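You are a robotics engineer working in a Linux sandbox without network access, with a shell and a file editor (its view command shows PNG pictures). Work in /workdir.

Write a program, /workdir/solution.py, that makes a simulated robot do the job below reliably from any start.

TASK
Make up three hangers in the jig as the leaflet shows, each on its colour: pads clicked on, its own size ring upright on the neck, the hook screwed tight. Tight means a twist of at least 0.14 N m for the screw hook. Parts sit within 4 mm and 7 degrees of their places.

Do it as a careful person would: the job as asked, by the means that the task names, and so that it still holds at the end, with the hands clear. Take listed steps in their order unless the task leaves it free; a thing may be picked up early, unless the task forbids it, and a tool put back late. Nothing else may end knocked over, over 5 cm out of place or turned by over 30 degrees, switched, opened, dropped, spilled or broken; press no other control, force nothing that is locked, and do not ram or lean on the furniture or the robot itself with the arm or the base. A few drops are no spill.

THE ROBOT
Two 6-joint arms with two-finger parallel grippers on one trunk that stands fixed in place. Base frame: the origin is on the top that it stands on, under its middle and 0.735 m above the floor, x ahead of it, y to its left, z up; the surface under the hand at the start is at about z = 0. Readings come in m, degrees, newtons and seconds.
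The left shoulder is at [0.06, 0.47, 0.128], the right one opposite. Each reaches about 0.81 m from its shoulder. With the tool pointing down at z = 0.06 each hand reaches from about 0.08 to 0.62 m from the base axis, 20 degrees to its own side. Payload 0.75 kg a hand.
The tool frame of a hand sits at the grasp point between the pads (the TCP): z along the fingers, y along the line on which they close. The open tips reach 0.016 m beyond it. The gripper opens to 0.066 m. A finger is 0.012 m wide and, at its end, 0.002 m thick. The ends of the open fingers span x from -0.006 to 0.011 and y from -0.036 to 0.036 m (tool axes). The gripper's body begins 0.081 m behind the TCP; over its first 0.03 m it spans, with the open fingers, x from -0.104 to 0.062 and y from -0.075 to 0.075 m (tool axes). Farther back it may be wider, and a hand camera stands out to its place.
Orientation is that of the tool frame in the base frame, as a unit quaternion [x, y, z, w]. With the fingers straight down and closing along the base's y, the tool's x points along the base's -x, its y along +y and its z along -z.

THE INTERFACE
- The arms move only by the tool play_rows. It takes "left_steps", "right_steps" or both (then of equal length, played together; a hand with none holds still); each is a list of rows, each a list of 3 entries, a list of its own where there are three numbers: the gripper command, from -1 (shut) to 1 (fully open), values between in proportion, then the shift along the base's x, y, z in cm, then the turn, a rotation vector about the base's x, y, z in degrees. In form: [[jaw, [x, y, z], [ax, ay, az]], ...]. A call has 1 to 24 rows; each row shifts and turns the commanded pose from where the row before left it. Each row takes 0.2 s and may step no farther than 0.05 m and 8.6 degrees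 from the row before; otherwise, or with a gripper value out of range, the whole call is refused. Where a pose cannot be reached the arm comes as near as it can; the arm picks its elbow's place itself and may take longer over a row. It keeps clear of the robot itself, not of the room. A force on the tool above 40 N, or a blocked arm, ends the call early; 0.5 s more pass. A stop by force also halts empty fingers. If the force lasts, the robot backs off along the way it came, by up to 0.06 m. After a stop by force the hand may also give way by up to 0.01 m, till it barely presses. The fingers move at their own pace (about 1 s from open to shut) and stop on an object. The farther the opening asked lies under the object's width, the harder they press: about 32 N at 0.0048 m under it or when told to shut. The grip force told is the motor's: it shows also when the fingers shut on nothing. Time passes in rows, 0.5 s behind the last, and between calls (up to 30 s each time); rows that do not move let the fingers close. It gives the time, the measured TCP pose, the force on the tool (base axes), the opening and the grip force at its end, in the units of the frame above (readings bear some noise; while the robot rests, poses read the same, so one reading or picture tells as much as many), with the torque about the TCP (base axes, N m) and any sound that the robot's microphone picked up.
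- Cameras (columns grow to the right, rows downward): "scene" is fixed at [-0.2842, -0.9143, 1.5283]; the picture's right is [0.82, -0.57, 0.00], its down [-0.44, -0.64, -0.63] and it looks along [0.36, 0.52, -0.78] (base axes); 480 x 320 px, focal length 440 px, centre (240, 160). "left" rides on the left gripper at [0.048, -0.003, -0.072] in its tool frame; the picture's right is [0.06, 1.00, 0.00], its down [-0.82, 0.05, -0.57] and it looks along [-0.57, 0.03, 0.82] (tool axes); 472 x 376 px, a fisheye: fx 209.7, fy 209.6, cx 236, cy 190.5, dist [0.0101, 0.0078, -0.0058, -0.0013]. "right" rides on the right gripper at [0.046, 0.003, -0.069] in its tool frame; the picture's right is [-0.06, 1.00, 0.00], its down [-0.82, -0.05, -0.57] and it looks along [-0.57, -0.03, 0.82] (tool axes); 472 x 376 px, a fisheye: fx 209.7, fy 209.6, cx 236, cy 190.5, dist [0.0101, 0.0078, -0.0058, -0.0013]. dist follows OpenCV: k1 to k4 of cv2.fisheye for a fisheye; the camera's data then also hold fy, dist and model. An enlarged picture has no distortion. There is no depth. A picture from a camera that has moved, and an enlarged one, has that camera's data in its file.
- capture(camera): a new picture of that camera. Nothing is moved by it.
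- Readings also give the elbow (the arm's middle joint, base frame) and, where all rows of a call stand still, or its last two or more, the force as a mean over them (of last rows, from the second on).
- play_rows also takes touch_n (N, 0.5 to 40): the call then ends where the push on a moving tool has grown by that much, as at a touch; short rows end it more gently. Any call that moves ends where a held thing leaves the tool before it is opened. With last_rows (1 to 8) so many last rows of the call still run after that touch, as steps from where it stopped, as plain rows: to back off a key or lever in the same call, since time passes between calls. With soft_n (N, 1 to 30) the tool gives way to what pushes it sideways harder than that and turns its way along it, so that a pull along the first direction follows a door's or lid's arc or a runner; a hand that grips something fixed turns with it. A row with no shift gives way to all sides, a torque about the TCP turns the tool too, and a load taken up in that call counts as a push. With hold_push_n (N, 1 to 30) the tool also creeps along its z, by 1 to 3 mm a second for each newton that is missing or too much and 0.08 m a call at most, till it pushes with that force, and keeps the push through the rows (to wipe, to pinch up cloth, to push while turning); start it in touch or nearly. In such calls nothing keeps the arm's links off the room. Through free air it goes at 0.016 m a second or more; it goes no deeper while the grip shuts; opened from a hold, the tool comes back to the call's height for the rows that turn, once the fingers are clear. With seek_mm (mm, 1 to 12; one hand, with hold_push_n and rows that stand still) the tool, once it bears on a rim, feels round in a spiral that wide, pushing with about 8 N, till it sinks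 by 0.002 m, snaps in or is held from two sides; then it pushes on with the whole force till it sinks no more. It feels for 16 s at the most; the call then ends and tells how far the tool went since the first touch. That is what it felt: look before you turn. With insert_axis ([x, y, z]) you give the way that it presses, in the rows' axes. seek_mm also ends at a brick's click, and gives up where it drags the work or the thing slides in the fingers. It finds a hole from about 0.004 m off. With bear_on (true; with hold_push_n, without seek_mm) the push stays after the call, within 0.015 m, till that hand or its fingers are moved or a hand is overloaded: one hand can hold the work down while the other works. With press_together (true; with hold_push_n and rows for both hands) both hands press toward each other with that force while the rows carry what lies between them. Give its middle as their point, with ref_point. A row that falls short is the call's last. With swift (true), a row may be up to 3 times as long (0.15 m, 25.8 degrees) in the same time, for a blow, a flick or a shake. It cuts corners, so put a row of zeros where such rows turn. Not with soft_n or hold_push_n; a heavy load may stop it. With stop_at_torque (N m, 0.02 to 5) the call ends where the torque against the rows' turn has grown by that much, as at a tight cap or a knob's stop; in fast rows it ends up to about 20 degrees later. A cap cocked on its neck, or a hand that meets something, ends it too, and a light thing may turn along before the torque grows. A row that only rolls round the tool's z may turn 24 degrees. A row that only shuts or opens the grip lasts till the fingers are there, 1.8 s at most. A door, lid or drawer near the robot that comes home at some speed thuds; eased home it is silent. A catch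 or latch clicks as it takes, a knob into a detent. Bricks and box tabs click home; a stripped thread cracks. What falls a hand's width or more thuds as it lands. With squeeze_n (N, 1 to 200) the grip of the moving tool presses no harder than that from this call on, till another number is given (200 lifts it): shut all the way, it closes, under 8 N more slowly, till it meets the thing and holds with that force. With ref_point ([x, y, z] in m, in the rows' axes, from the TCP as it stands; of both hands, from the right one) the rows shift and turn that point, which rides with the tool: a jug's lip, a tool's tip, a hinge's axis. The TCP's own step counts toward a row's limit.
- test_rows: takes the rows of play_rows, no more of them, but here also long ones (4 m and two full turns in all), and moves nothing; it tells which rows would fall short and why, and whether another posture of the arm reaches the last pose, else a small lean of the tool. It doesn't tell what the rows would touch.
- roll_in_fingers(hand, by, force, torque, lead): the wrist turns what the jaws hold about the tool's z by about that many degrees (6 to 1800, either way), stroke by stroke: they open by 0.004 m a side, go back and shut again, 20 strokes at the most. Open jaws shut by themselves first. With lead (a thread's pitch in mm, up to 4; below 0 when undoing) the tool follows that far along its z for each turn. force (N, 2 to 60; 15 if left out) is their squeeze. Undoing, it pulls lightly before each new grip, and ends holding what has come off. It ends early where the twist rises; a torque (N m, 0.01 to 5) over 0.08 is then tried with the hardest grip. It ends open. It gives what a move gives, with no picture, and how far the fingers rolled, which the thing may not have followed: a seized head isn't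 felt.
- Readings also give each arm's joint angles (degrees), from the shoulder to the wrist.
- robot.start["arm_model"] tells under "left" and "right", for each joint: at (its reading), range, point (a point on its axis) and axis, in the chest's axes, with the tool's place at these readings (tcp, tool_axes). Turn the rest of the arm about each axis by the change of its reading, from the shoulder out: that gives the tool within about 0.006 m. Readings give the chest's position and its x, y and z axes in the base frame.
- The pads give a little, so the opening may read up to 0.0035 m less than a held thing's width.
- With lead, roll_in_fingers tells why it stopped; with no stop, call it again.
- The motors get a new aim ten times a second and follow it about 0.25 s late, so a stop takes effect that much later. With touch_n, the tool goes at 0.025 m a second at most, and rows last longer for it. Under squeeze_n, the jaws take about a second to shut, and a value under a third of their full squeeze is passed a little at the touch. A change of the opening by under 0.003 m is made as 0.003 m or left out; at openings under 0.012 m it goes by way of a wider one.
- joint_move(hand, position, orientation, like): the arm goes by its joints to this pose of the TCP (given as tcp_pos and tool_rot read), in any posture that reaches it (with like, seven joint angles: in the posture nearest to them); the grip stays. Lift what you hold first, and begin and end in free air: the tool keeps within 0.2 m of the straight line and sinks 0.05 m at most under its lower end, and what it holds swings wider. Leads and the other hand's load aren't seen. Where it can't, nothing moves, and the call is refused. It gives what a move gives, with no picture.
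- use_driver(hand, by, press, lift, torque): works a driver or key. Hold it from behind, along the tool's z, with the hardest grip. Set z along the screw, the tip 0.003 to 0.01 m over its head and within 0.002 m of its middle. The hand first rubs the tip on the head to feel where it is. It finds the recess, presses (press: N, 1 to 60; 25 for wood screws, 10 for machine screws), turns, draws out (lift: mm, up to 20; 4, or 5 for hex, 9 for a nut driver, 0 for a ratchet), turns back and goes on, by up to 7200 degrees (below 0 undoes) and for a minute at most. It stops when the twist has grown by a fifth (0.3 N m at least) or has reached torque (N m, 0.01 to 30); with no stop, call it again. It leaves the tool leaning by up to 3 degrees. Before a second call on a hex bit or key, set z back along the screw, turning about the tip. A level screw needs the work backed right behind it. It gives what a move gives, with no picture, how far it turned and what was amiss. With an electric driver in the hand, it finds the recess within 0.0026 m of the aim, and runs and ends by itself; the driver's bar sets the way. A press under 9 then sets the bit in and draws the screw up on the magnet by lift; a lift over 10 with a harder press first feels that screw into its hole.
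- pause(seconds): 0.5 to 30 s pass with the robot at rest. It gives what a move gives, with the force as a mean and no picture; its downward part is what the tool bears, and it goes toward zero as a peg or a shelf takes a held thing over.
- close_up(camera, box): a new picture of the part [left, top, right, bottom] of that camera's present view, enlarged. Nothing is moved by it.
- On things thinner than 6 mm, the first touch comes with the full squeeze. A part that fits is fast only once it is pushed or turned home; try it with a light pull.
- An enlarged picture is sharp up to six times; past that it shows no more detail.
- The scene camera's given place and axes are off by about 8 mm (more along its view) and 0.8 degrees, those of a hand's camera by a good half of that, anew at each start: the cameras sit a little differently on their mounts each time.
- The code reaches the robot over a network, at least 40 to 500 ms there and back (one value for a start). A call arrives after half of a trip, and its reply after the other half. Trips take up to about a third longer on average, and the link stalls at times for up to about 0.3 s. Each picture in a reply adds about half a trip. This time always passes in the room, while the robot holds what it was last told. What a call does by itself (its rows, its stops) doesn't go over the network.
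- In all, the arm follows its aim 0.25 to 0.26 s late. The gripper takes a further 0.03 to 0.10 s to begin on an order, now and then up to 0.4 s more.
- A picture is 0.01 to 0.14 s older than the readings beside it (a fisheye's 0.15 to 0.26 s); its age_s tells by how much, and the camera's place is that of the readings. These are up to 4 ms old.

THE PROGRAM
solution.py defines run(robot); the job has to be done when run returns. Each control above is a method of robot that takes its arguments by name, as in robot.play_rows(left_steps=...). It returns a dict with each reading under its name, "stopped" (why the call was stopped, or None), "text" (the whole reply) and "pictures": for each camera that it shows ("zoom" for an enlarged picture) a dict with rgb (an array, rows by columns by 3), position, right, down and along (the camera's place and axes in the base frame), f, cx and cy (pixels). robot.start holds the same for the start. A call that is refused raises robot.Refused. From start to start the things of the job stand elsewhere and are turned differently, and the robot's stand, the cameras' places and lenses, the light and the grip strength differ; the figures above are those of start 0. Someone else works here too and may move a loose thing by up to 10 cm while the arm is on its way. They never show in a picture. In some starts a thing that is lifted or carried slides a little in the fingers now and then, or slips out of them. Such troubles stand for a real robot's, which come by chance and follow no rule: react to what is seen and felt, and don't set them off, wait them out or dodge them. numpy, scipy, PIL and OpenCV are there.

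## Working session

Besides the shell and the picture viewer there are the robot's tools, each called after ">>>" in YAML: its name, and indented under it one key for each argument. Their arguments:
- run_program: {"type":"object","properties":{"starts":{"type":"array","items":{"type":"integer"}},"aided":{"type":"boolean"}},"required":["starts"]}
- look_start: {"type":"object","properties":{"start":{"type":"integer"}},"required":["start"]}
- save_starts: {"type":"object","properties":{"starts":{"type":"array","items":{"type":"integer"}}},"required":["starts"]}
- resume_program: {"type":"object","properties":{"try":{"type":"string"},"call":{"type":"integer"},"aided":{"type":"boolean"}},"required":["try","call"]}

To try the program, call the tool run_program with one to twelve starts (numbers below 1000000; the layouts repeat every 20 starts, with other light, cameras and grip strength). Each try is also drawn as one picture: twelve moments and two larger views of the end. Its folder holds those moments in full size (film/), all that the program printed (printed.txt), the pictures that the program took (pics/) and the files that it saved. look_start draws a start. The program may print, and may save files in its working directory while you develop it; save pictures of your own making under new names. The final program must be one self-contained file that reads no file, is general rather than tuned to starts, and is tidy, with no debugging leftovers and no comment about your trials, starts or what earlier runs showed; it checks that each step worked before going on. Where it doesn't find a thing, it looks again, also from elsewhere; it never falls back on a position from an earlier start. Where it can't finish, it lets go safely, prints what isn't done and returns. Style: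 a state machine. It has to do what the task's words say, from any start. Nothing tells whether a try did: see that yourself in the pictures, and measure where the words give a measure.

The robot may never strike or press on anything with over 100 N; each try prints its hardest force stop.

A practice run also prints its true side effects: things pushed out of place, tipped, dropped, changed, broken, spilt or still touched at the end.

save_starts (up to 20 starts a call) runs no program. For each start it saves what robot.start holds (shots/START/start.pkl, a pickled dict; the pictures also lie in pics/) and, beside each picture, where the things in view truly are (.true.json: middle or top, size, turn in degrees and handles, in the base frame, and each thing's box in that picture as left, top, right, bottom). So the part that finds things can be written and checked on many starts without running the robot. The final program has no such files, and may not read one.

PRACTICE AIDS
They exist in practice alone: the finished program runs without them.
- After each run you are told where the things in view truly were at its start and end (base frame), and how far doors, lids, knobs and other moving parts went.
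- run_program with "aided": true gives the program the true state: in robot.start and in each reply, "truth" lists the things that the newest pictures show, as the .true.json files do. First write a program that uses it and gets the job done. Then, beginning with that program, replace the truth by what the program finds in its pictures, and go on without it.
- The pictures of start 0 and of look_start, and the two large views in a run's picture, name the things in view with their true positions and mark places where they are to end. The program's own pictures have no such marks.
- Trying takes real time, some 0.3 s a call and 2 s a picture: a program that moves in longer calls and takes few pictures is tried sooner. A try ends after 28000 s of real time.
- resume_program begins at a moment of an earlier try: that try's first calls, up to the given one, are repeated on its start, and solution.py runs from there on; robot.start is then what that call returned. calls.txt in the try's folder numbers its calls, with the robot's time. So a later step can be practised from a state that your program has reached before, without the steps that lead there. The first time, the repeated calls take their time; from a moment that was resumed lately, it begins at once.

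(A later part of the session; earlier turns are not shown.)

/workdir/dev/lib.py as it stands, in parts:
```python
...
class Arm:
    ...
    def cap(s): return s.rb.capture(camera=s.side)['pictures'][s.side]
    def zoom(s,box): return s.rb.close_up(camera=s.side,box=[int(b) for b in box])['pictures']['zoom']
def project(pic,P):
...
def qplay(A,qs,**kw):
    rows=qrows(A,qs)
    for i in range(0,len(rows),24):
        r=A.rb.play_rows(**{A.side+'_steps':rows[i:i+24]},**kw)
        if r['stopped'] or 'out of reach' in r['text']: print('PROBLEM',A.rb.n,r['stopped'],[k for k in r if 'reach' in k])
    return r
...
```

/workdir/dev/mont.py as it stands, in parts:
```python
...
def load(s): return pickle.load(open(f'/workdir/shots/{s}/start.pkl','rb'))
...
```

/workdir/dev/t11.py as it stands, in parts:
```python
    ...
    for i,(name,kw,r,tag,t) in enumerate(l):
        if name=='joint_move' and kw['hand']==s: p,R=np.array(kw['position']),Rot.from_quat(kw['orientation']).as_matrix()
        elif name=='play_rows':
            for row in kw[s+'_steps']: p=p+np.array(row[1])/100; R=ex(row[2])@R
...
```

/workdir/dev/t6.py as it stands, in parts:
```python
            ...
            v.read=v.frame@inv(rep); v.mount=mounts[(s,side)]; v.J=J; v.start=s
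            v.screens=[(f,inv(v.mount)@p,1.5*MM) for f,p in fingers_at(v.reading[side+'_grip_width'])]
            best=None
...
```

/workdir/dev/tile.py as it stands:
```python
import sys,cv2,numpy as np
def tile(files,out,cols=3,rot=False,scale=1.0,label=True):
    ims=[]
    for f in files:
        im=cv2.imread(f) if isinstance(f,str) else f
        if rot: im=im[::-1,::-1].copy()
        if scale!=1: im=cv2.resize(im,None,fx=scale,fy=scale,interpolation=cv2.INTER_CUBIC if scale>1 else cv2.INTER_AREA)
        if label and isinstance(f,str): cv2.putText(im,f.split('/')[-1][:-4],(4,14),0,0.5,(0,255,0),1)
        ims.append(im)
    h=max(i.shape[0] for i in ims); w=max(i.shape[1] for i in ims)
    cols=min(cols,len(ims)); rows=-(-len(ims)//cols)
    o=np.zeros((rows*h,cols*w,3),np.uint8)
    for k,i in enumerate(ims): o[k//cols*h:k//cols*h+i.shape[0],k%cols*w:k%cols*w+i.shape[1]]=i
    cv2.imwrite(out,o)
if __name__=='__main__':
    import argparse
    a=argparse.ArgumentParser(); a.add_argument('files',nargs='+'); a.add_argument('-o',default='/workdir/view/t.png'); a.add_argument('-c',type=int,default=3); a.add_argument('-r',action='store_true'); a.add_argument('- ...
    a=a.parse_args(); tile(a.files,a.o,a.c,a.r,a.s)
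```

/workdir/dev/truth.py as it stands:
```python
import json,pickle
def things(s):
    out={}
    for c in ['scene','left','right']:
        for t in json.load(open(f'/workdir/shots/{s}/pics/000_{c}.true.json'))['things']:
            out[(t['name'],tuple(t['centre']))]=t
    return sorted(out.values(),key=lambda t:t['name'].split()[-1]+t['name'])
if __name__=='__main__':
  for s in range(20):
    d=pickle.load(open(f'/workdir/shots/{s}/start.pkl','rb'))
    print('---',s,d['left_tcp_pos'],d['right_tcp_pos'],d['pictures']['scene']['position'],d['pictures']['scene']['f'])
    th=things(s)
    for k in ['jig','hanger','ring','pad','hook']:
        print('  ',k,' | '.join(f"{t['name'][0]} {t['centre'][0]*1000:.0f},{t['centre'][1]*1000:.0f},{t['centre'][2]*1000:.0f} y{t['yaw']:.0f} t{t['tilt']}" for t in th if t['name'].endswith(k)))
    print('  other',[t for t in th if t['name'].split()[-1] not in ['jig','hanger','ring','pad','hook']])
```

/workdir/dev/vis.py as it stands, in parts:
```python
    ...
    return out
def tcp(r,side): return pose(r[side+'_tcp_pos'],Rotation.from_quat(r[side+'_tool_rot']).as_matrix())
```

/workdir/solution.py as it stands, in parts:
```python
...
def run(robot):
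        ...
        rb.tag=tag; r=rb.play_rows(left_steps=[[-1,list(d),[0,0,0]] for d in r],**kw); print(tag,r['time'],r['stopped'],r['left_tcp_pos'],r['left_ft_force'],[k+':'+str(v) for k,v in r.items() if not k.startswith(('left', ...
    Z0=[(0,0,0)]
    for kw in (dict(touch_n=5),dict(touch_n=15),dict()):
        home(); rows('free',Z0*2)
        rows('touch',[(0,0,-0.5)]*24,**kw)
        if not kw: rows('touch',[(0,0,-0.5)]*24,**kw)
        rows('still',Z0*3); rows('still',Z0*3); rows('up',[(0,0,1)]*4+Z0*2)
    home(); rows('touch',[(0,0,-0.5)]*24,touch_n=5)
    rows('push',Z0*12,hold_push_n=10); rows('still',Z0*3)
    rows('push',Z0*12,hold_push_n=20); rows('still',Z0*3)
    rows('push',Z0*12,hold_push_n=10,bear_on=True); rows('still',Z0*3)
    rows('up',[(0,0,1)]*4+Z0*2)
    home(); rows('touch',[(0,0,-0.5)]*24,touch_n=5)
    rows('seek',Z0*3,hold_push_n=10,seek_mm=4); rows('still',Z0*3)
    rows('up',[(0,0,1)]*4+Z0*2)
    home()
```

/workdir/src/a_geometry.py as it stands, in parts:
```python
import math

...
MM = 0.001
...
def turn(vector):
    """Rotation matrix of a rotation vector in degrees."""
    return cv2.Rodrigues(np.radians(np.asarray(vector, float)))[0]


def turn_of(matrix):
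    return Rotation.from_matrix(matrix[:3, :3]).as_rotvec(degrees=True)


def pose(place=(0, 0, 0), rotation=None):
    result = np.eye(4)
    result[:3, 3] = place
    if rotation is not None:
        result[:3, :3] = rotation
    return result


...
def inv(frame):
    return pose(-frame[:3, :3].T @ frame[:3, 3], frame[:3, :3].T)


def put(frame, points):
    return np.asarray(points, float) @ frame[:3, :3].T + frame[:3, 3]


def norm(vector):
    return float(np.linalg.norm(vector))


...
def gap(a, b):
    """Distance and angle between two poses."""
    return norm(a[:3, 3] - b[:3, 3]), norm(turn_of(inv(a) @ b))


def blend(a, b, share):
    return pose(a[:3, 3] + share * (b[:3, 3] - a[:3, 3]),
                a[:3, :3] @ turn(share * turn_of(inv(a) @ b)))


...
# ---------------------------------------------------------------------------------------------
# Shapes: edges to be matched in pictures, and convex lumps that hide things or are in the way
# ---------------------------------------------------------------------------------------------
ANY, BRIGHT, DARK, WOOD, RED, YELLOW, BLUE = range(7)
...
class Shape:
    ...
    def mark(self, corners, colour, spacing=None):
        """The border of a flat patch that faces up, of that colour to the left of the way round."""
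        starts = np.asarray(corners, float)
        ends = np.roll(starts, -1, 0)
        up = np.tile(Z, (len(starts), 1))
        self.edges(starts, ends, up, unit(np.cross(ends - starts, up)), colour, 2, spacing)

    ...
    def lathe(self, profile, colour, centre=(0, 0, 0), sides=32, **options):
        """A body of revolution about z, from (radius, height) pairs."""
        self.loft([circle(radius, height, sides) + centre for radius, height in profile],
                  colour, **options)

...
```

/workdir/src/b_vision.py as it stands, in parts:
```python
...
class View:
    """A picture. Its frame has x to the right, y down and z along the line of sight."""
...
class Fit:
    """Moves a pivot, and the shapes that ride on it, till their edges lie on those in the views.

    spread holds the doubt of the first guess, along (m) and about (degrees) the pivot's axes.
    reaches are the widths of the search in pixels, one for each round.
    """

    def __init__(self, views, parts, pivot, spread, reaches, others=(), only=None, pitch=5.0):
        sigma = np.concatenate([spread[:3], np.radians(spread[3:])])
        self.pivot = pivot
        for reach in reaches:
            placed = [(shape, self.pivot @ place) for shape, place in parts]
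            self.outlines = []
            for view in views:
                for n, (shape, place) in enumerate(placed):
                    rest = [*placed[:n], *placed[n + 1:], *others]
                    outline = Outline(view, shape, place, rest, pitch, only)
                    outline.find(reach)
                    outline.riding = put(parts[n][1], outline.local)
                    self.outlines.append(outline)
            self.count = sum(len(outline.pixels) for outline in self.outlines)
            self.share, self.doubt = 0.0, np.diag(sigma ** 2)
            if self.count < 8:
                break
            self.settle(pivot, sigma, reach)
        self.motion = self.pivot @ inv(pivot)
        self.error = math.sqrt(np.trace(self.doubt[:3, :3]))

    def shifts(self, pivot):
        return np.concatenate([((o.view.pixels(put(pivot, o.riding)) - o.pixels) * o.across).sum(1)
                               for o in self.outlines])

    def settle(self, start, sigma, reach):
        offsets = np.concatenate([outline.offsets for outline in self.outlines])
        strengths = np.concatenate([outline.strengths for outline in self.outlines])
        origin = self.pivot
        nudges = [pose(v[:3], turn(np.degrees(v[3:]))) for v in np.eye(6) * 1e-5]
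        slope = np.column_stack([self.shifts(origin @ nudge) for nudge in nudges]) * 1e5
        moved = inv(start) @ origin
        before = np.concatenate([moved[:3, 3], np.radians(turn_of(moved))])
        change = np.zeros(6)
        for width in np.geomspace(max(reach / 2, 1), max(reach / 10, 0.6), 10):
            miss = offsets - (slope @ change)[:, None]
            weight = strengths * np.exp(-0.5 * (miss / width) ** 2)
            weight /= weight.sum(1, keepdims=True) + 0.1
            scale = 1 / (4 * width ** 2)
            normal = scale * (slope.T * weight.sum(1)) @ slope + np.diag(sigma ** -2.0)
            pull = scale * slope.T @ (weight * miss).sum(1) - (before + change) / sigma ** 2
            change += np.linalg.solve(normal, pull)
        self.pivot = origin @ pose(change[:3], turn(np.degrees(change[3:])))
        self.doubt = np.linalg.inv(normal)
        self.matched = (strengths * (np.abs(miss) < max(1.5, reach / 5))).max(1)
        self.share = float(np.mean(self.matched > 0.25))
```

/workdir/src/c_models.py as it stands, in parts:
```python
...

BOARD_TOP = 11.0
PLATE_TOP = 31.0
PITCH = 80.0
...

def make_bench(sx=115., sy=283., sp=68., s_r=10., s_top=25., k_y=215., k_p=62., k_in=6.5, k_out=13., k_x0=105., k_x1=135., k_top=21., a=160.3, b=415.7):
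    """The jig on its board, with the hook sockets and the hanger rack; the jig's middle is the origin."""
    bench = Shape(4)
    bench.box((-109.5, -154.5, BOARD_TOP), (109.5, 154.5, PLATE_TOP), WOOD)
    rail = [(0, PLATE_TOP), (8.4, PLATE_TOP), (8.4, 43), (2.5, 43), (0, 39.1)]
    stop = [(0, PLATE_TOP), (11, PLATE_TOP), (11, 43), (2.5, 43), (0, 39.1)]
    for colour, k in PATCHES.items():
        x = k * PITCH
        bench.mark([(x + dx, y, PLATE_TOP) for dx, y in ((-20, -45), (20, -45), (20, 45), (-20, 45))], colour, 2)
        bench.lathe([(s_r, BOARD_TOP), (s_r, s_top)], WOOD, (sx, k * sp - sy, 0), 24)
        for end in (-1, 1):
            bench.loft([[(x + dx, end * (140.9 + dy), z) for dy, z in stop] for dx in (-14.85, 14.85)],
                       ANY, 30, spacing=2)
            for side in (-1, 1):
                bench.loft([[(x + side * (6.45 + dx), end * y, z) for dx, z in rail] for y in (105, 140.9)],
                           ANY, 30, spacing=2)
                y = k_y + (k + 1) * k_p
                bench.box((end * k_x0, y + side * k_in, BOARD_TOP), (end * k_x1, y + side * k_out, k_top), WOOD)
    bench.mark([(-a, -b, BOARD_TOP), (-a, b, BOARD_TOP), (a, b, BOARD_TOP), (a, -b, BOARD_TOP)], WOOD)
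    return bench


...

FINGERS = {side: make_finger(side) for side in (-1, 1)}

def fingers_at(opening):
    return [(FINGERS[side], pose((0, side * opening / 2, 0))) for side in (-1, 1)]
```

```bash
cd /workdir && python3 - <<'E'
s=open('src/c_models.py').read()
s=s.replace("def make_bench(sx=115., sy=283., sp=68., s_r=10., s_top=25., k_y=215., k_p=62., k_in=6.5, k_out=13., k_x0=105., k_x1=135., k_top=21., a=160.3, b=415.7):","def make_bench():")
s=s.replace("bench.lathe([(s_r, BOARD_TOP), (s_r, s_top)], WOOD, (sx, k * sp - sy, 0), 24)","bench.lathe([(9.3, BOARD_TOP), (9.3, SOCKET_TOP)], WOOD, (*SOCKETS[k + 1], 0), 24)")
s=s.replace("y = k_y + (k + 1) * k_p","y = 277.6 + 62.3 * k").replace("(end * k_x0, y + side * k_in, BOARD_TOP), (end * k_x1, y + side * k_out, k_top)","(end * 105.5, y + side * 6.6, BOARD_TOP), (end * 135, y + side * 12.5, 22)")
s=s.replace("    bench.mark([(-a, -b, BOARD_TOP), (-a, b, BOARD_TOP), (a, b, BOARD_TOP), (a, -b, BOARD_TOP)], WOOD)\n","""    a, b = BOARD - 5
    bench.mark([(-a, -b, BOARD_TOP), (-a, b, BOARD_TOP), (a, b, BOARD_TOP), (a, -b, BOARD_TOP)], WOOD)
    bench.lump([(x * BOARD[0], y * BOARD[1], z) for x in (-1, 1) for y in (-1, 1) for z in (0, BOARD_TOP - 0.3)])
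""")
s=s.replace("BOARD_TOP = 11.0\n","BOARD = np.array([165.1, 420.5])\nBOARD_TOP = 11.0\nSOCKETS = [(115.4, -351.3), (115.4, -283.3), (115.4, -215.2)]\nSOCKET_TOP = 24.7\n")
s=s.replace("FINGERS = {","BENCH = make_bench()\nFINGERS = {")
open('src/c_models.py','w').write(s)

s=open('src/a_geometry.py').read()
s=s.replace('''def put(frame''','''def tidy(frame):
    """Clears a pose of rounding errors."""
    return pose(frame[:3, 3], Rotation.from_matrix(frame[:3, :3]).as_matrix())


def nudge(change):
    """The pose of a shift (m) and a rotation vector (radians)."""
    return pose(change[:3], turn(np.degrees(change[3:])))


def put(frame''')
open('src/a_geometry.py','w').write(s)

s=open('src/b_vision.py').read()
s=s.replace('''    reaches are the widths of the search in pixels, one for each round.
''','''    reaches are the widths of the search in pixels, one for each round. parts lists the shapes
    with their poses on the pivot, or gives that list for a view.
''')
s=s.replace('''        self.pivot = pivot
        for reach in reaches:
            placed = [(shape, self.pivot @ place) for shape, place in parts]
            self.outlines = []
            for view in views:
''','''        self.pivot = pivot = tidy(pivot)
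        for reach in reaches:
            self.outlines = []
            for view in views:
                riders = parts(view) if callable(parts) else parts
                placed = [(shape, self.pivot @ place) for shape, place in riders]
''').replace("put(parts[n][1], outline.local)","put(riders[n][1], outline.local)")
s=s.replace("""        nudges = [pose(v[:3], turn(np.degrees(v[3:]))) for v in np.eye(6) * 1e-5]
        slope = np.column_stack([self.shifts(origin @ nudge) for nudge in nudges]) * 1e5
""","""        slope = np.column_stack([self.shifts(origin @ nudge(step)) for step in np.eye(6) * 1e-5]) * 1e5
""").replace("origin @ pose(change[:3], turn(np.degrees(change[3:])))","origin @ nudge(change)")
open('src/b_vision.py','w').write(s)
E
sed -i 's/^def nudge(d).*/def nudge(d): return pose(np.array(d[:3])*MM,turn(d[3:6]))/' dev/bundle.py
cat > src/e_kinematics.py <<'E'
from c_models import *  # DEV


# ---------------------------------------------------------------------------------------------
# Kinematics. The world frame is the jig's: its origin lies on the table under the jig's middle.
# ---------------------------------------------------------------------------------------------

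SHOULDERS = {"left": np.array([0.06, 0.47, 0.128]), "right": np.array([0.06, -0.47, 0.128])}
UPPER_ARM, FOREARM, WRIST = np.array([0.05955, 0, 0.3]), 0.3, 0.1997
JOINT_LOW = np.array([-120, -90, 27, -140, 12, -169])
JOINT_HIGH = np.array([120, 66, 168, 140, 121, 169])
DOWNWARD = np.diag([-1.0, 1.0, -1.0])


def hinge(axis, degrees):
    """Rotation matrices about the y (1) or z (2) axis."""
    radians = np.radians(degrees)
    a, b = (axis + 1) % 3, (axis + 2) % 3
    result = np.zeros(np.shape(radians) + (3, 3))
    result[..., axis, axis] = 1
    result[..., a, a] = result[..., b, b] = np.cos(radians)
    result[..., b, a] = np.sin(radians)
    result[..., a, b] = -np.sin(radians)
    return result


def links(joints):
    """The elbow, the wrist and the tool's pose, from the shoulder."""
    q = np.moveaxis(joints, -1, 0)
    waist = hinge(2, q[0])
    forearm = waist @ hinge(1, q[1] + q[2])
    elbow = waist @ hinge(1, q[1]) @ UPPER_ARM
    wrist = elbow + FOREARM * forearm[..., 2]
    tool = np.zeros(q.shape[1:] + (4, 4))
    tool[..., :3, :3] = forearm @ hinge(2, q[3]) @ hinge(1, q[4]) @ hinge(2, q[5])
    tool[..., :3, 3] = wrist + WRIST * tool[..., :3, 2]
    tool[..., 3, 3] = 1
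    return elbow, wrist, tool


def solve(tool):
    """Joint angles for tool poses that are given from the shoulder; out of reach the elbow is straight."""
    wrist = tool[..., :3, 3] - WRIST * tool[..., :3, 2]
    upper, crook = norm(UPPER_ARM), math.atan2(UPPER_ARM[0], UPPER_ARM[2])
    bend = np.arccos(np.clip(((wrist ** 2).sum(-1) - upper ** 2 - FOREARM ** 2) / (2 * upper * FOREARM), -1, 1))
    waist = np.degrees(np.arctan2(wrist[..., 1], wrist[..., 0]))
    lift = np.degrees(np.arctan2(np.hypot(wrist[..., 0], wrist[..., 1]), wrist[..., 2]) - crook
                      - np.arctan2(FOREARM * np.sin(bend), upper + FOREARM * np.cos(bend)))
    elbow = np.degrees(bend + crook)
    rest = np.swapaxes(hinge(2, waist) @ hinge(1, lift + elbow), -1, -2) @ tool[..., :3, :3]
    return np.stack([waist, lift, elbow, np.degrees(np.arctan2(rest[..., 1, 2], rest[..., 0, 2])),
                     np.degrees(np.arccos(np.clip(rest[..., 2, 2], -1, 1))),
                     np.degrees(np.arctan2(rest[..., 2, 1], -rest[..., 2, 0]))], -1)


def leeway(joints):
    """How many degrees the joints keep from the ends of their working range."""
    return np.minimum(joints - JOINT_LOW, JOINT_HIGH - joints).min(-1)


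def pointing(yaw=0.0, lean=0.0):
    """The tool pointing down, then leant towards where its camera looks, which is along yaw."""
    return turn(Z * yaw) @ turn(Y * -lean) @ DOWNWARD


def differences(a, b):
    """Poses b as small shifts and turns (radians) in the axes of poses a."""
    back = np.swapaxes(a[..., :3, :3], -1, -2)
    shift = (back @ (b[..., :3, 3] - a[..., :3, 3])[..., None])[..., 0]
    return np.concatenate([shift, Rotation.from_matrix(back @ b[..., :3, :3]).as_rotvec()], -1)


class Kinematics:
    """Where the tool truly is at given joint readings, as learnt from pictures of the bench.

    The unknowns are the shoulder's pose, the zero of each joint and a small offset of the tool.
    """

    PRIOR = np.concatenate([[0.06, 0.06, 0.008], np.radians([1, 1, 5]), np.radians([3] * 6),
                            [0.003] * 3, np.radians([1] * 3)])
    SCATTER = np.concatenate([[0.4 * MM] * 3, np.radians([0.1] * 3)])

    def __init__(self, shoulder):
        self.origin = shoulder
        self.values = np.zeros(18)
        self.doubt = np.diag(self.PRIOR ** 2)
        self.sightings = []

    @property
    def shoulder(self):
        return self.origin @ nudge(self.values[:6])

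    def tool(self, joints, values=None):
        values = self.values if values is None else values
        return self.origin @ nudge(values[:6]) @ links(joints + np.degrees(values[6:12]))[2] @ nudge(values[12:])

    def joints(self, tools):
        return solve(inv(self.shoulder) @ tools @ inv(nudge(self.values[12:]))) - np.degrees(self.values[6:12])

    def slopes(self, joints):
        now = self.tool(joints)
        return np.stack([differences(now, self.tool(joints, self.values + step))
                         for step in np.eye(18) * 1e-6], -1) * 1e6

    def spread(self, joints):
        """The doubt of the tool's pose, along (m) and about (degrees) its own axes."""
        slopes = self.slopes(joints)
        sigma = np.sqrt(np.diag(slopes @ self.doubt @ slopes.T) + self.SCATTER ** 2)
        return np.concatenate([sigma[:3], np.degrees(sigma[3:])])

    def learn(self, joints, tool, doubt):
        self.sightings.append((joints, tool, np.linalg.inv(doubt + np.diag(self.SCATTER ** 2))))
        joints, tools, weights = map(np.array, zip(*self.sightings))
        for attempt in range(4 if len(joints) < 12 else 2):
            misses, slopes = differences(self.tool(joints), tools), self.slopes(joints)
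            surprise = np.einsum("ni,nij,nj->n", misses, weights, misses)
            trust = 1 / (1 + surprise / 20) if attempt or len(joints) >= 12 else np.ones(len(joints))
            weighted = np.swapaxes(slopes, 1, 2) @ (weights * trust[:, None, None])
            self.doubt = np.linalg.inv((weighted @ slopes).sum(0) + np.diag(self.PRIOR ** -2.0))
            self.values = self.values + self.doubt @ (
                (weighted @ misses[..., None]).sum(0)[:, 0] - self.values / self.PRIOR ** 2)


# ---------------------------------------------------------------------------------------------
# Keeping clear of things
# ---------------------------------------------------------------------------------------------

def crate(low, high, spacing):
    """Points all over a box, in m, from sizes in mm."""
    axes = [np.linspace(a, b, math.ceil((b - a) / spacing) + 1) for a, b in zip(low, high)]
    points = np.stack(np.meshgrid(*axes), -1).reshape(-1, 3)
    return points[(np.isclose(points, low) | np.isclose(points, high)).any(1)] * MM


def finger_points():
    """Points on the finger that lies towards +y, from its inner face at the tip."""
    sections = np.array([(16, -1.5, 8.5, 0, 1.6), (-30, -18, 17.5, 4.6, 22), (-55, -29, 34, 6, 30),
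                         (-81, -24, 22, 6, 30)])
    rows = []
    for z in (16, 12, 8, 3, -2, -8, -14, -21, -29, -37, -46, -55, -66):
        low, high, inner, outer = (np.interp(-z, -sections[:, 0], sections[:, n]) for n in range(1, 5))
        rows += [(x, y, z) for x in np.linspace(low, high, math.ceil((high - low) / 9) + 1)
                 for y in np.linspace(inner, outer, math.ceil((outer - inner) / 9) + 1)]
    return np.array(rows) * MM


FINGER_POINTS = finger_points()
BODY_POINTS = np.vstack([crate((-23, -75, -108), (23, 75, -81), 16), crate((-34, -30, -135), (34, 30, -85), 20),
                         crate((-104, -23, -135), (-50, 23, -84), 18), crate((42, -10, -88), (62, 10, -66), 22)])


class Room:
    """The height of everything that stands on the table."""

    CELL = 2 * MM
    CORNER = np.array([-0.5, -0.76])
    SIZE = (500, 760)

    def __init__(self, items, ground=None):
        self.heights = np.zeros(self.SIZE, np.float32) if ground is None else ground.heights.copy()
        self.widened = {}
        for shape, place in items:
            for lump in shape.lumps:
                self.stamp(lump, place)

    def cells(self, points):
        cells = np.rint((points[..., :2] - self.CORNER) / self.CELL).astype(int)
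        return cells[..., 0].clip(0, self.SIZE[0] - 1), cells[..., 1].clip(0, self.SIZE[1] - 1)

    def stamp(self, lump, place):
        window = tuple(slice(max(c.min() - 1, 0), c.max() + 2) for c in self.cells(put(place, lump.points)))
        x, y = (self.CORNER[n] + np.arange(self.SIZE[n])[window[n]] * self.CELL for n in (0, 1))
        normals = lump.planes[:, :3] @ place[:3, :3].T
        room = normals @ place[:3, 3] - lump.planes[:, 3] + np.hypot(normals[:, 0], normals[:, 1]) * self.CELL / 2
        rise = np.where(np.abs(normals[:, 2]) < 1e-6, 1e-6, normals[:, 2])
        levels = (room - x[:, None, None] * normals[:, 0] - y[:, None] * normals[:, 1]) / rise
        top = np.minimum(levels[..., rise > 0].min(-1), put(place, lump.points)[:, 2].max())
        solid = top >= levels[..., rise < 0].max(-1)
        self.heights[window] = np.maximum(self.heights[window], np.where(solid, top, 0))

    def level(self, points, radius=0.0):
        """The greatest height within a radius of each point."""
        cells = round(radius / self.CELL)
        if cells not in self.widened:
            form = cv2.MORPH_ELLIPSE if 1 < cells < 8 else cv2.MORPH_RECT
            self.widened[cells] = cv2.dilate(self.heights, cv2.getStructuringElement(form, (2 * cells + 1,) * 2))
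        return self.widened[cells][self.cells(points)]

    def headroom(self, tools, points, radius):
        """How far points that ride on each pose stay above things."""
        spots = points @ np.swapaxes(tools[..., :3, :3], -1, -2) + tools[..., None, :3, 3]
        return (spots[..., 2] - self.level(spots, radius)).min(-1)

    def admits(self, tools, opening, margin, under=None):
        """Whether the hand is clear at each pose: by margin to the sides, by under below the fingers."""
        finger = FINGER_POINTS + Y * opening / 2
        under = margin if under is None else under
        return ((self.headroom(tools, np.vstack([finger, finger * [1, -1, 1]]), margin) > under)
                & (self.headroom(tools, BODY_POINTS, margin + 7 * MM) > margin + 2 * MM))
E
cat > src/f_arm.py <<'E'
from e_kinematics import *  # DEV


# ---------------------------------------------------------------------------------------------
# One arm: moving, gripping and looking
# ---------------------------------------------------------------------------------------------

WIDE = 0.066
SAG = np.array([0, 0.65, 0.55, 0, 0.1, 0])
STICTION = np.array([0.12, 0.57, 0.4, 0.12, 0.18, 0.2])


class Trouble(Exception):
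    """A step did not go as planned."""


class Link:
    """Passes calls on to the robot, and keeps its newest readings and what it has heard."""

    def __init__(self, robot):
        self.robot = robot
        self.readings = robot.start
        self.sounds = []

    def call(self, control, **arguments):
        try:
            reply = getattr(self.robot, control)(**arguments)
        except self.robot.Refused as refusal:
            raise Trouble(f"{control} was refused: {refusal}") from None
        if "time" in reply:
            self.readings = reply
            self.sounds += [line for line in reply["text"].splitlines() if "sound" in line or "heard" in line]
        return reply


class Arm:
    def __init__(self, link, side):
        self.link, self.side = link, side
        self.signs = np.array([-1, 1, 1, -1, 1, -1]) if side == "left" else np.ones(6)
        self.kinematics = Kinematics(pose(SHOULDERS[side]))
        self.told_mount = inv(self.read_pose()) @ View(link.readings["pictures"][side]).frame
        self.mount = self.told_mount
        self.leads = {1: STICTION - SAG, -1: -STICTION - SAG}
        self.aim = self.joints - SAG
        self.aim_known = False
        self.opening = WIDE

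    def reading(self, name):
        return self.link.readings[f"{self.side}_{name}"]

    def read_pose(self):
        return pose(self.reading("tcp_pos"), Rotation.from_quat(self.reading("tool_rot")).as_matrix())

    def read_joints(self, told):
        return solve(pose(-SHOULDERS[self.side]) @ told)

    @property
    def joints(self):
        return self.read_joints(self.read_pose())

    @property
    def tool(self):
        return self.kinematics.tool(self.joints)

    @property
    def width(self):
        return self.reading("grip_width")

    # Moving

    def anchor(self):
        """In free air, gives the robot its aim outright, since stops and pushes shift the aim."""
        if not self.aim_known:
            self.aim = self.joints - SAG
            told = links(self.aim)[2]
            self.link.call("joint_move", hand=self.side, position=(told[:3, 3] + SHOULDERS[self.side]).tolist(),
                           orientation=Rotation.from_matrix(told[:3, :3]).as_quat().tolist(),
                           like=np.insert(self.aim * self.signs, 2, 0).tolist())
            self.aim_known = True

    def play(self, aims, **options):
        """Plays one row for each aim. Tells whether they all ran."""
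        jaw = float(np.clip(2 * self.opening / WIDE - 1, -1, 1))
        for first in range(0, len(aims), 24):
            batch = np.array([self.aim, *aims[first:first + 24]])
            told = links(batch)[2]
            rows = [[jaw, (100 * (b - a)[:3, 3]).tolist(), turn_of(b[:3, :3] @ a[:3, :3].T).tolist()]
                    for a, b in zip(told, told[1:])]
            reply = self.link.call("play_rows", **{f"{self.side}_steps": rows}, **options)
            self.aim = batch[-1]
            cut_short = bool(reply["stopped"]) or "out of reach" in reply["text"]
            if cut_short:
                self.aim = self.joints - SAG
            if cut_short or "hold_push_n" in options or "soft_n" in options:
                self.aim_known = False
            if cut_short:
                return False
        return True

    def aims_along(self, path, stride):
        """Aims that draw the joints along a path in spite of their sag and friction."""
        aims, before, lead = [], self.joints, self.aim - self.joints
        for joints in path:
            change = joints - before
            wanted = np.where(change > 0, self.leads[1], self.leads[-1])
            lead = lead + (wanted - lead) * np.clip((np.abs(change) - 0.02) / 0.08, 0, 1)
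            last, before = (aims or [self.aim])[-1], joints
            for count in itertools.count(1):
                steps = np.linspace(last, joints + lead, count + 1)
                told = links(steps)[2]
                moves = differences(told[:-1], told[1:])
                if (np.linalg.norm(moves[:, :3], axis=1).max() < stride
                        and np.linalg.norm(moves[:, 3:], axis=1).max() < math.radians(8.3)):
                    break
            aims += list(steps[1:])
        return aims

    def follow(self, path, stride=0.04, rest=1, free=True, **options):
        """Moves through joint angles. In free air it learns how the joints trail."""
        last_leg = path[-1] - (path[-2] if len(path) > 1 else self.joints)
        before = self.joints
        aims = self.aims_along(path, stride)
        done = self.play(aims + aims[-1:] * rest, **options)
        if done and free:
            for way, leads in self.leads.items():
                moved = (way * last_leg > 0.05) & (way * (self.joints - before) > 0.12)
                seen = np.clip(self.aim - self.joints, way * STICTION - SAG - 1.2, way * STICTION - SAG + 1.2)
                leads[moved] += 0.5 * (seen - leads)[moved]
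        return done

    def line(self, start, goal, step=0.012):
        distance, degrees = gap(start, goal)
        count = max(1, math.ceil(distance / step), math.ceil(degrees / 6))
        return self.kinematics.joints(np.array([blend(start, goal, k / count) for k in range(1, count + 1)]))

    def slide(self, goal, step=0.012, **options):
        """Moves the tool along a straight line. Tells whether it ran to the end."""
        path = self.line(self.tool, goal, step)
        if leeway(path).min() < min(-4, leeway(self.joints) - 1):
            raise Trouble("the way is out of reach")
        return self.follow(path, **options)

    def settle(self, goal, point=(0, 0, 0), within=1 * MM, tries=4):
        """Corrects the pose till a point that rides on the tool is where the goal has it."""
        for _ in range(tries):
            if norm(put(goal, point) - put(self.tool, point)) < within and gap(goal, self.tool)[1] < 1:
                break
            self.follow([self.kinematics.joints(goal)])
        return norm(put(goal, point) - put(self.tool, point))

    def clear(self, room, joints, opening, margin, under=None, load=None):
        """Which postures are in range and keep the arm, the hand and its load off things."""
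        elbow, wrist, _ = links(joints + np.degrees(self.kinematics.values[6:12]))
        tools = self.kinematics.tool(joints)
        limb = np.stack([elbow + share * (wrist - elbow) for share in (0.4, 0.6, 0.8, 1)], -2)
        limb = np.concatenate([put(self.kinematics.shoulder, limb),
                               (tools[..., :3, 3] - 0.16 * tools[..., :3, 2])[..., None, :]], -2)
        clear = (limb[..., 2] - room.level(limb, 0.036)).min(-1) > 0.04
        clear &= room.admits(tools, opening, margin, under)
        return clear if load is None else clear & (room.headroom(tools, load, margin) > margin)

    def route(self, room, start, goal, load=None):
        """A clear path between two postures, by way of raised ones where need be."""
        opening = max(self.opening, self.width)
        for margin in (0.02, 0.008, 0.003):
            for up, down in ((0, 0), (5, 5), (12, 0), (0, 12), (12, 12), (22, 10), (10, 22), (22, 22), (38, 38)):
                corners = [start, start - np.eye(6)[1] * up, goal - np.eye(6)[1] * down, goal]
                path = np.vstack([np.linspace(a, b, 2 + int(np.abs(b - a).max() / 1.5))
                                  for a, b in zip(corners, corners[1:])])
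                spots = self.kinematics.tool(path)[:, :3, 3]
                way = np.minimum(np.linalg.norm(spots - spots[0], axis=1), np.linalg.norm(spots - spots[-1], axis=1))
                way += np.minimum(np.abs(path - start).max(1), np.abs(path - goal).max(1)) * MM
                if (self.clear(room, path[way > 0.008], opening, 0.003, load=load).all()
                        and self.clear(room, path[way > 2.5 * margin], opening, margin, load=load).all()):
                    return [b for a, b in zip(corners, corners[1:]) if np.any(a != b)] or [goal]
        return None

    def travel(self, room, goal, load=None):
        self.anchor()
        path = self.route(room, self.joints, goal, load)
        if path is None:
            raise Trouble("there is no clear way")
        if not self.follow(path, rest=2):
            raise Trouble("the arm was stopped on its way")

    def grip(self, opening, **options):
        self.opening = opening
        self.play([self.aim] * 2, **options)
        return self.width

    # Looking

    def look(self, points=None, least=60):
        """A picture, enlarged round the points if there are any."""
        if points is None:
            picture = self.link.call("capture", camera=self.side)["pictures"][self.side]
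        else:
            lens = View(self.link.robot.start["pictures"][self.side])
            lens.frame = self.tool @ self.mount
            pixels = lens.pixels(points)
            half = min(max(np.ptp(pixels, axis=0).max() / 2 + 8, least / 2), 140)
            middle = np.clip((pixels.min(0) + pixels.max(0)) / 2, half, [lens.width - half, lens.height - half])
            box = [int(value) for value in (*(middle - half), *(middle + half))]
            picture = self.link.call("close_up", camera=self.side, box=box)["pictures"]["zoom"]
        view = View(picture)
        view.joints = self.read_joints(view.frame @ inv(self.told_mount))
        view.fingers = fingers_at(self.width)
        view.arm = self
        self.pose_view(view)
        return view

    def pose_view(self, view):
        """Sets a view where the newest knowledge of the arm has it."""
        view.tool = self.kinematics.tool(view.joints)
        view.frame = view.tool @ self.mount
        view.screens = [(shape, inv(self.mount) @ place, 1.5 * MM) for shape, place in view.fingers]

    def find_mount(self):
        """Fits the fingers in the hand's own pictures, which tells how the camera sits on the hand."""
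        views = []
        for opening in (0.02, 0.043, WIDE):
            self.grip(opening)
            whole = self.link.call("capture", camera=self.side)["pictures"][self.side]
            self.told_mount = inv(self.read_pose()) @ View(whole).frame
            middle = self.link.call("close_up", camera=self.side, box=[126, 100, 346, 320])["pictures"]["zoom"]
            for picture in (whole, middle):
                views.append(View(picture))
                views[-1].frame, views[-1].fingers = self.told_mount, fingers_at(self.width)
        pivot = pose(self.told_mount[:3, 3])
        options = dict(parts=lambda view: [(shape, inv(pivot) @ place) for shape, place in view.fingers],
                       spread=np.array([0.004] * 3 + [0.4] * 3), only=lambda points: points[:, 2] > -0.0285, pitch=4)
        rough = Fit(views[::2], pivot=pivot, reaches=(28, 16, 8, 4), **options)
        fit = Fit(views, pivot=rough.pivot, reaches=(6, 4, 3), **options)
        if fit.share > 0.6:
            self.mount = pivot @ inv(fit.pivot) @ self.told_mount
        return fit.share > 0.6

    def take_bearings(self, view, others=(), guesses=(np.eye(4),)):
        """Fits the bench in a view, and learns from that where the tool is."""
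        spread = np.minimum(self.kinematics.spread(view.joints), [0.008] * 3 + [3] * 3)
        blur = 3 * (spread[:3].max() / 0.25 + math.radians(spread[3:].max())) * view.focal[0]
        reaches = [reach for reach in (25, 12) if reach < 2 * blur] + [5, 3]
        best = None
        for guess in guesses:
            tool = view.tool @ guess
            view.frame = tool @ self.mount
            fit = Fit([view], [(BENCH, inv(tool))], tool, 3 * spread, reaches, others)
            if best is None or fit.share > best[0].share:
                best = fit, tidy(inv(fit.motion) @ tool)
            if fit.share > 0.75:
                break
        fit, tool = best
        found = fit.share > 0.6 and fit.count > 60
        if found:
            self.kinematics.learn(view.joints, tool, fit.doubt)
        self.pose_view(view)
        return found
E
sed -i 's/^import math$/import itertools\nimport math/' src/a_geometry.py
cd dev; cat > t14.py <<'E'
from vis import *
from f_arm import *
import time
class Replay:
    Refused=Exception
    def __init__(s,l): s.start=l[0][2]
mounts=pickle.load(open('mounts.pkl','rb')); out=pickle.load(open('kin.pkl','rb'))
JY={0:.09,1:.04,7:-.01,9:.09,15:-.01,19:.09}
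for s in (0,7,15):
  for side in ('left','right'):
    K=Kinematics(pose(SHOULDERS[side]-[0.37+0.02,JY[s]-0.03,0])); e=[]; t0=time.time()
    for o in out:
        if o['start']!=s or o['side']!=side or np.abs(o['true'][:3,:3]@o['true'][:3,:3].T-np.eye(3)).max()>1e-4: continue
        q=solve(pose(-SHOULDERS[side])@o['read']); T=tidy(pose((-0.37,-JY[s],0))@o['true'])
        g=gap(K.tool(q),T); e.append((g[0]*1e3,g[1],K.spread(q)[:3].max()*1e3))
        K.learn(q,T,np.diag(o['doubt']**2)); assert np.abs(K.joints(K.tool(q))-q).max()<1e-6
    print(s,side,time.time()-t0); print(np.round(np.array(e).T,1)); print(K.values[:3]*1e3,np.degrees(K.values[3:12]),K.values[12:15]*1e3,np.degrees(K.values[15:]))
t0=time.time(); R=Room([(BENCH,np.eye(4))]); print(time.time()-t0,len(FINGER_POINTS),len(BODY_POINTS)); t0=time.time(); print(R.level(np.array([[0,0,0],[0.01,0.12,0]]),0.036),time.time()-t0)
E
python3 t14.py
```

```text
0 left 0.2125415802001953
[[36.3  4.3  3.2  1.1  0.5  0.9  0.8  1.8  0.4  0.6  0.3  0.6  0.4  1.2  0.5  1.   0.6  0.5  1.1  0.2  0.4  0.8  0.3  0.6  0.7  0.2  0.4]
 [ 4.9  1.1  0.4  0.3  0.1  0.3  0.2  0.2  0.2  0.2  0.1  0.1  0.1  0.2  0.1  0.3  0.1  0.2  0.3  0.1  0.1  0.2  0.3  0.3  0.2  0.1  0.1]
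 [68.   4.3  4.9  1.7  0.7  0.7  0.6  0.7  0.7  0.6  0.5  0.5  0.5  0.6  0.5  0.5  0.5  0.5  0.5  0.5  0.5  0.5  0.5  0.5  0.5  0.4  0.5]]
[ 18.86 -25.89  -1.17] [-0.02 -0.47  0.65  0.23  0.16  0.24 -3.19 -0.75 -3.36] [ 0.45 -0.5  -1.57] [ 0.08  0.1  -0.37]
0 right 0.24455022811889648
[[39.1 10.1  4.4  1.8  1.9  1.5  1.   0.6  1.1  0.6  0.7  0.6  0.3  0.5  0.4  0.4  0.9  0.4  1.1  0.5  0.6  0.2  0.6  0.6  0.4  0.8  0.7  0.4  1.4  1.   0.7  1.1]
 [ 5.9  4.6  0.8  0.3  0.1  0.2  0.1  0.1  0.3  0.1  0.1  0.3  0.2  0.   0.1  0.1  0.2  0.1  0.2  0.1  0.   0.1  0.1  0.1  0.1  0.1  0.1  0.2  0.3  0.2  0.1  0.2]
 [66.2  9.8  5.5  1.   1.   0.7  0.9  0.8  0.7  0.7  0.5  0.5  0.5  0.5  0.5  0.5  0.5  0.5  0.5  0.5  0.5  0.5  0.5  0.5  0.5  0.4  0.4  0.5  0.5  0.5  0.4  0.4]]
[ 17.51 -34.13   1.68] [ 0.11  0.03 -0.88 -0.32 -0.04 -0.11  4.   -0.56 -6.32] [-0.1   0.54 -0.19] [-0.11  0.12 -0.7 ]
7 left 0.22403335571289062
[[36.6  0.5  0.6  0.6  0.8  0.8  1.4  0.6  0.8  0.6  0.3  0.6  0.4  0.3  1.4  0.7  0.5  0.5  0.3  0.5  1.5  1.8  1.   0.4  0.4  0.4  0.4  0.4  1.2]
 [ 2.3  0.4  0.5  0.1  0.1  0.2  0.3  0.2  0.2  0.2  0.2  0.1  0.1  0.1  0.3  0.2  0.1  0.2  0.2  0.2  0.1  0.4  0.1  0.1  0.2  0.1  0.2  0.1  0.3]
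 [69.   7.8  4.6  1.2  0.6  0.7  0.7  0.6  0.5  0.5  0.5  0.5  0.5  0.5  0.6  0.5  0.5  0.5  0.5  0.5  0.5  0.5  0.5  0.5  0.5  0.5  0.4  0.4  0.5]]
[ 22.75 -29.17   0.49] [ 0.06 -0.29  0.09  0.03  0.26 -0.   -0.87  0.38 -1.6 ] [ 0.5   0.81 -1.29] [ 0.14 -0.04 -0.18]
7 right 0.2270822525024414
[[37.8  7.3  0.9  0.9  1.1  0.7  0.7  0.6  0.6  0.9  0.4  0.5  1.3  0.4  0.6  1.1  1.4  0.9  0.6  0.4  0.5  0.5  0.4  0.5  0.4  0.3  0.8  0.7  0.5]
 [ 4.4  1.1  0.1  0.3  0.1  0.   0.3  0.2  0.1  0.2  0.1  0.2  0.2  0.2  0.1  0.1  0.2  0.2  0.1  0.1  0.2  0.2  0.2  0.1  0.2  0.2  0.3  0.2  0.2]
 [62.6 13.8  3.8  1.2  1.3  0.8  0.8  0.6  0.6  0.6  0.5  0.6  0.5  0.5  0.5  0.5  0.6  0.5  0.5  0.5  0.5  0.5  0.5  0.5  0.4  0.5  0.5  0.4  0.5]]
[ 17.1  -33.57   0.83] [ 0.16  0.13 -0.72 -0.26 -0.05 -0.18  3.45 -0.74  0.42] [-0.06  0.05 -0.66] [-0.04 -0.06  0.05]
15 left 0.23037338256835938
[[35.   3.6  1.4  2.2  1.3  1.5  0.3  0.9  0.7  0.3  0.6  0.3  0.6  1.9  0.4  0.2  0.6  0.3  0.7  0.4  0.7  0.5  1.   1.1  0.4  0.7  0.6  0.8  0.3  0.9]
 [ 2.9  0.3  0.2  0.4  0.2  0.1  0.1  0.1  0.1  0.2  0.2  0.1  0.   0.3  0.1  0.1  0.2  0.1  0.1  0.1  0.1  0.1  0.2  0.1  0.   0.1  0.1  0.1  0.1  0.2]
 [70.3  7.4  2.8  2.6  1.1  0.9  1.2  0.8  0.5  0.7  0.5  0.5  0.5  0.6  0.5  0.5  0.5  0.5  0.5  0.5  0.5  0.5  0.5  0.5  0.5  0.5  0.5  0.5  0.5  0.5]]
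[ 23.23 -31.98  -0.61] [ 0.11 -0.13 -0.51 -0.18  0.05 -0.06  2.18  0.83 -2.06] [ 0.58  0.72 -0.31] [ 0.21  0.11 -0.23]
15 right 0.2182779312133789
[[32.4  3.   1.   0.6  2.   1.1  0.6  0.6  1.   0.8  0.6  1.   0.6  0.7  0.2  0.8  0.7  0.5  0.6  1.7  1.2  0.8  0.3  1.2  0.2  1.4  0.6  0.9]
 [ 1.7  0.2  0.9  0.   0.1  0.2  0.2  0.1  0.4  0.1  0.1  0.2  0.1  0.1  0.1  0.2  0.1  0.1  0.2  0.2  0.2  0.2  0.1  0.3  0.1  0.2  0.2  0.1]
 [67.7  4.1  4.4  1.5  1.2  1.1  0.7  0.7  0.8  0.6  0.6  0.5  0.7  0.5  0.5  0.5  0.5  0.5  0.5  0.5  0.5  0.5  0.4  0.5  0.6  0.5  0.5  0.4]]
[ 14.84 -28.86  -0.5 ] [-0.09  0.09  0.12  0.04 -0.11 -0.3  -0.65 -1.3   0.5 ] [ 0.18 -0.06 -0.46] [-0.07  0.02  0.06]
0.006879091262817383 202 246
[0.03 0.04] 0.0035004615783691406
```

```bash
cd /workdir && python3 - <<'E'
s=open('src/e_kinematics.py').read()
s=s.replace("""[[0.06, 0.06, 0.008], np.radians([1, 1, 5]), np.radians([3] * 6),
                            [0.003] * 3, np.radians([1] * 3)])""","""[[0.04, 0.04, 0.005], np.radians([0.6, 0.6, 5, 0.8, 0.8, 0.8, 3.5, 1.5, 4]),
                            [0.0015] * 3, np.radians([0.4] * 3)])""")
open('src/e_kinematics.py','w').write(s)
E
cd dev; cat > t15.py <<'E'
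from vis import *
from truth import things
ims=[]; rows=[]
for s in range(20):
    d=pickle.load(open(f'/workdir/shots/{s}/start.pkl','rb'))
    for side in ('left','right'):
        rgb=cv2.GaussianBlur(d['pictures'][side]['rgb'].astype(np.float32),(0,0),1)
        r,g,b=rgb.transpose(2,0,1); t=r+g+b+30
        o=np.clip(rgb[...,::-1]*0.7,0,255).astype(np.uint8)
        o[((g-b)/t>0.225)&((r-g)/t<0.22)]=(0,255,255); o[((r-g)/t>0.29)&((g-b)/t<0.1)]=(255,0,255); o[(b-r)/t>0.13]=(255,255,0)
        if side=='left' and s<20: ims.append(o[:300,40:430])
tile(ims,'../view/t.png',5,scale=0.75)
E
python3 t15.py
```

```text
(no output)
```

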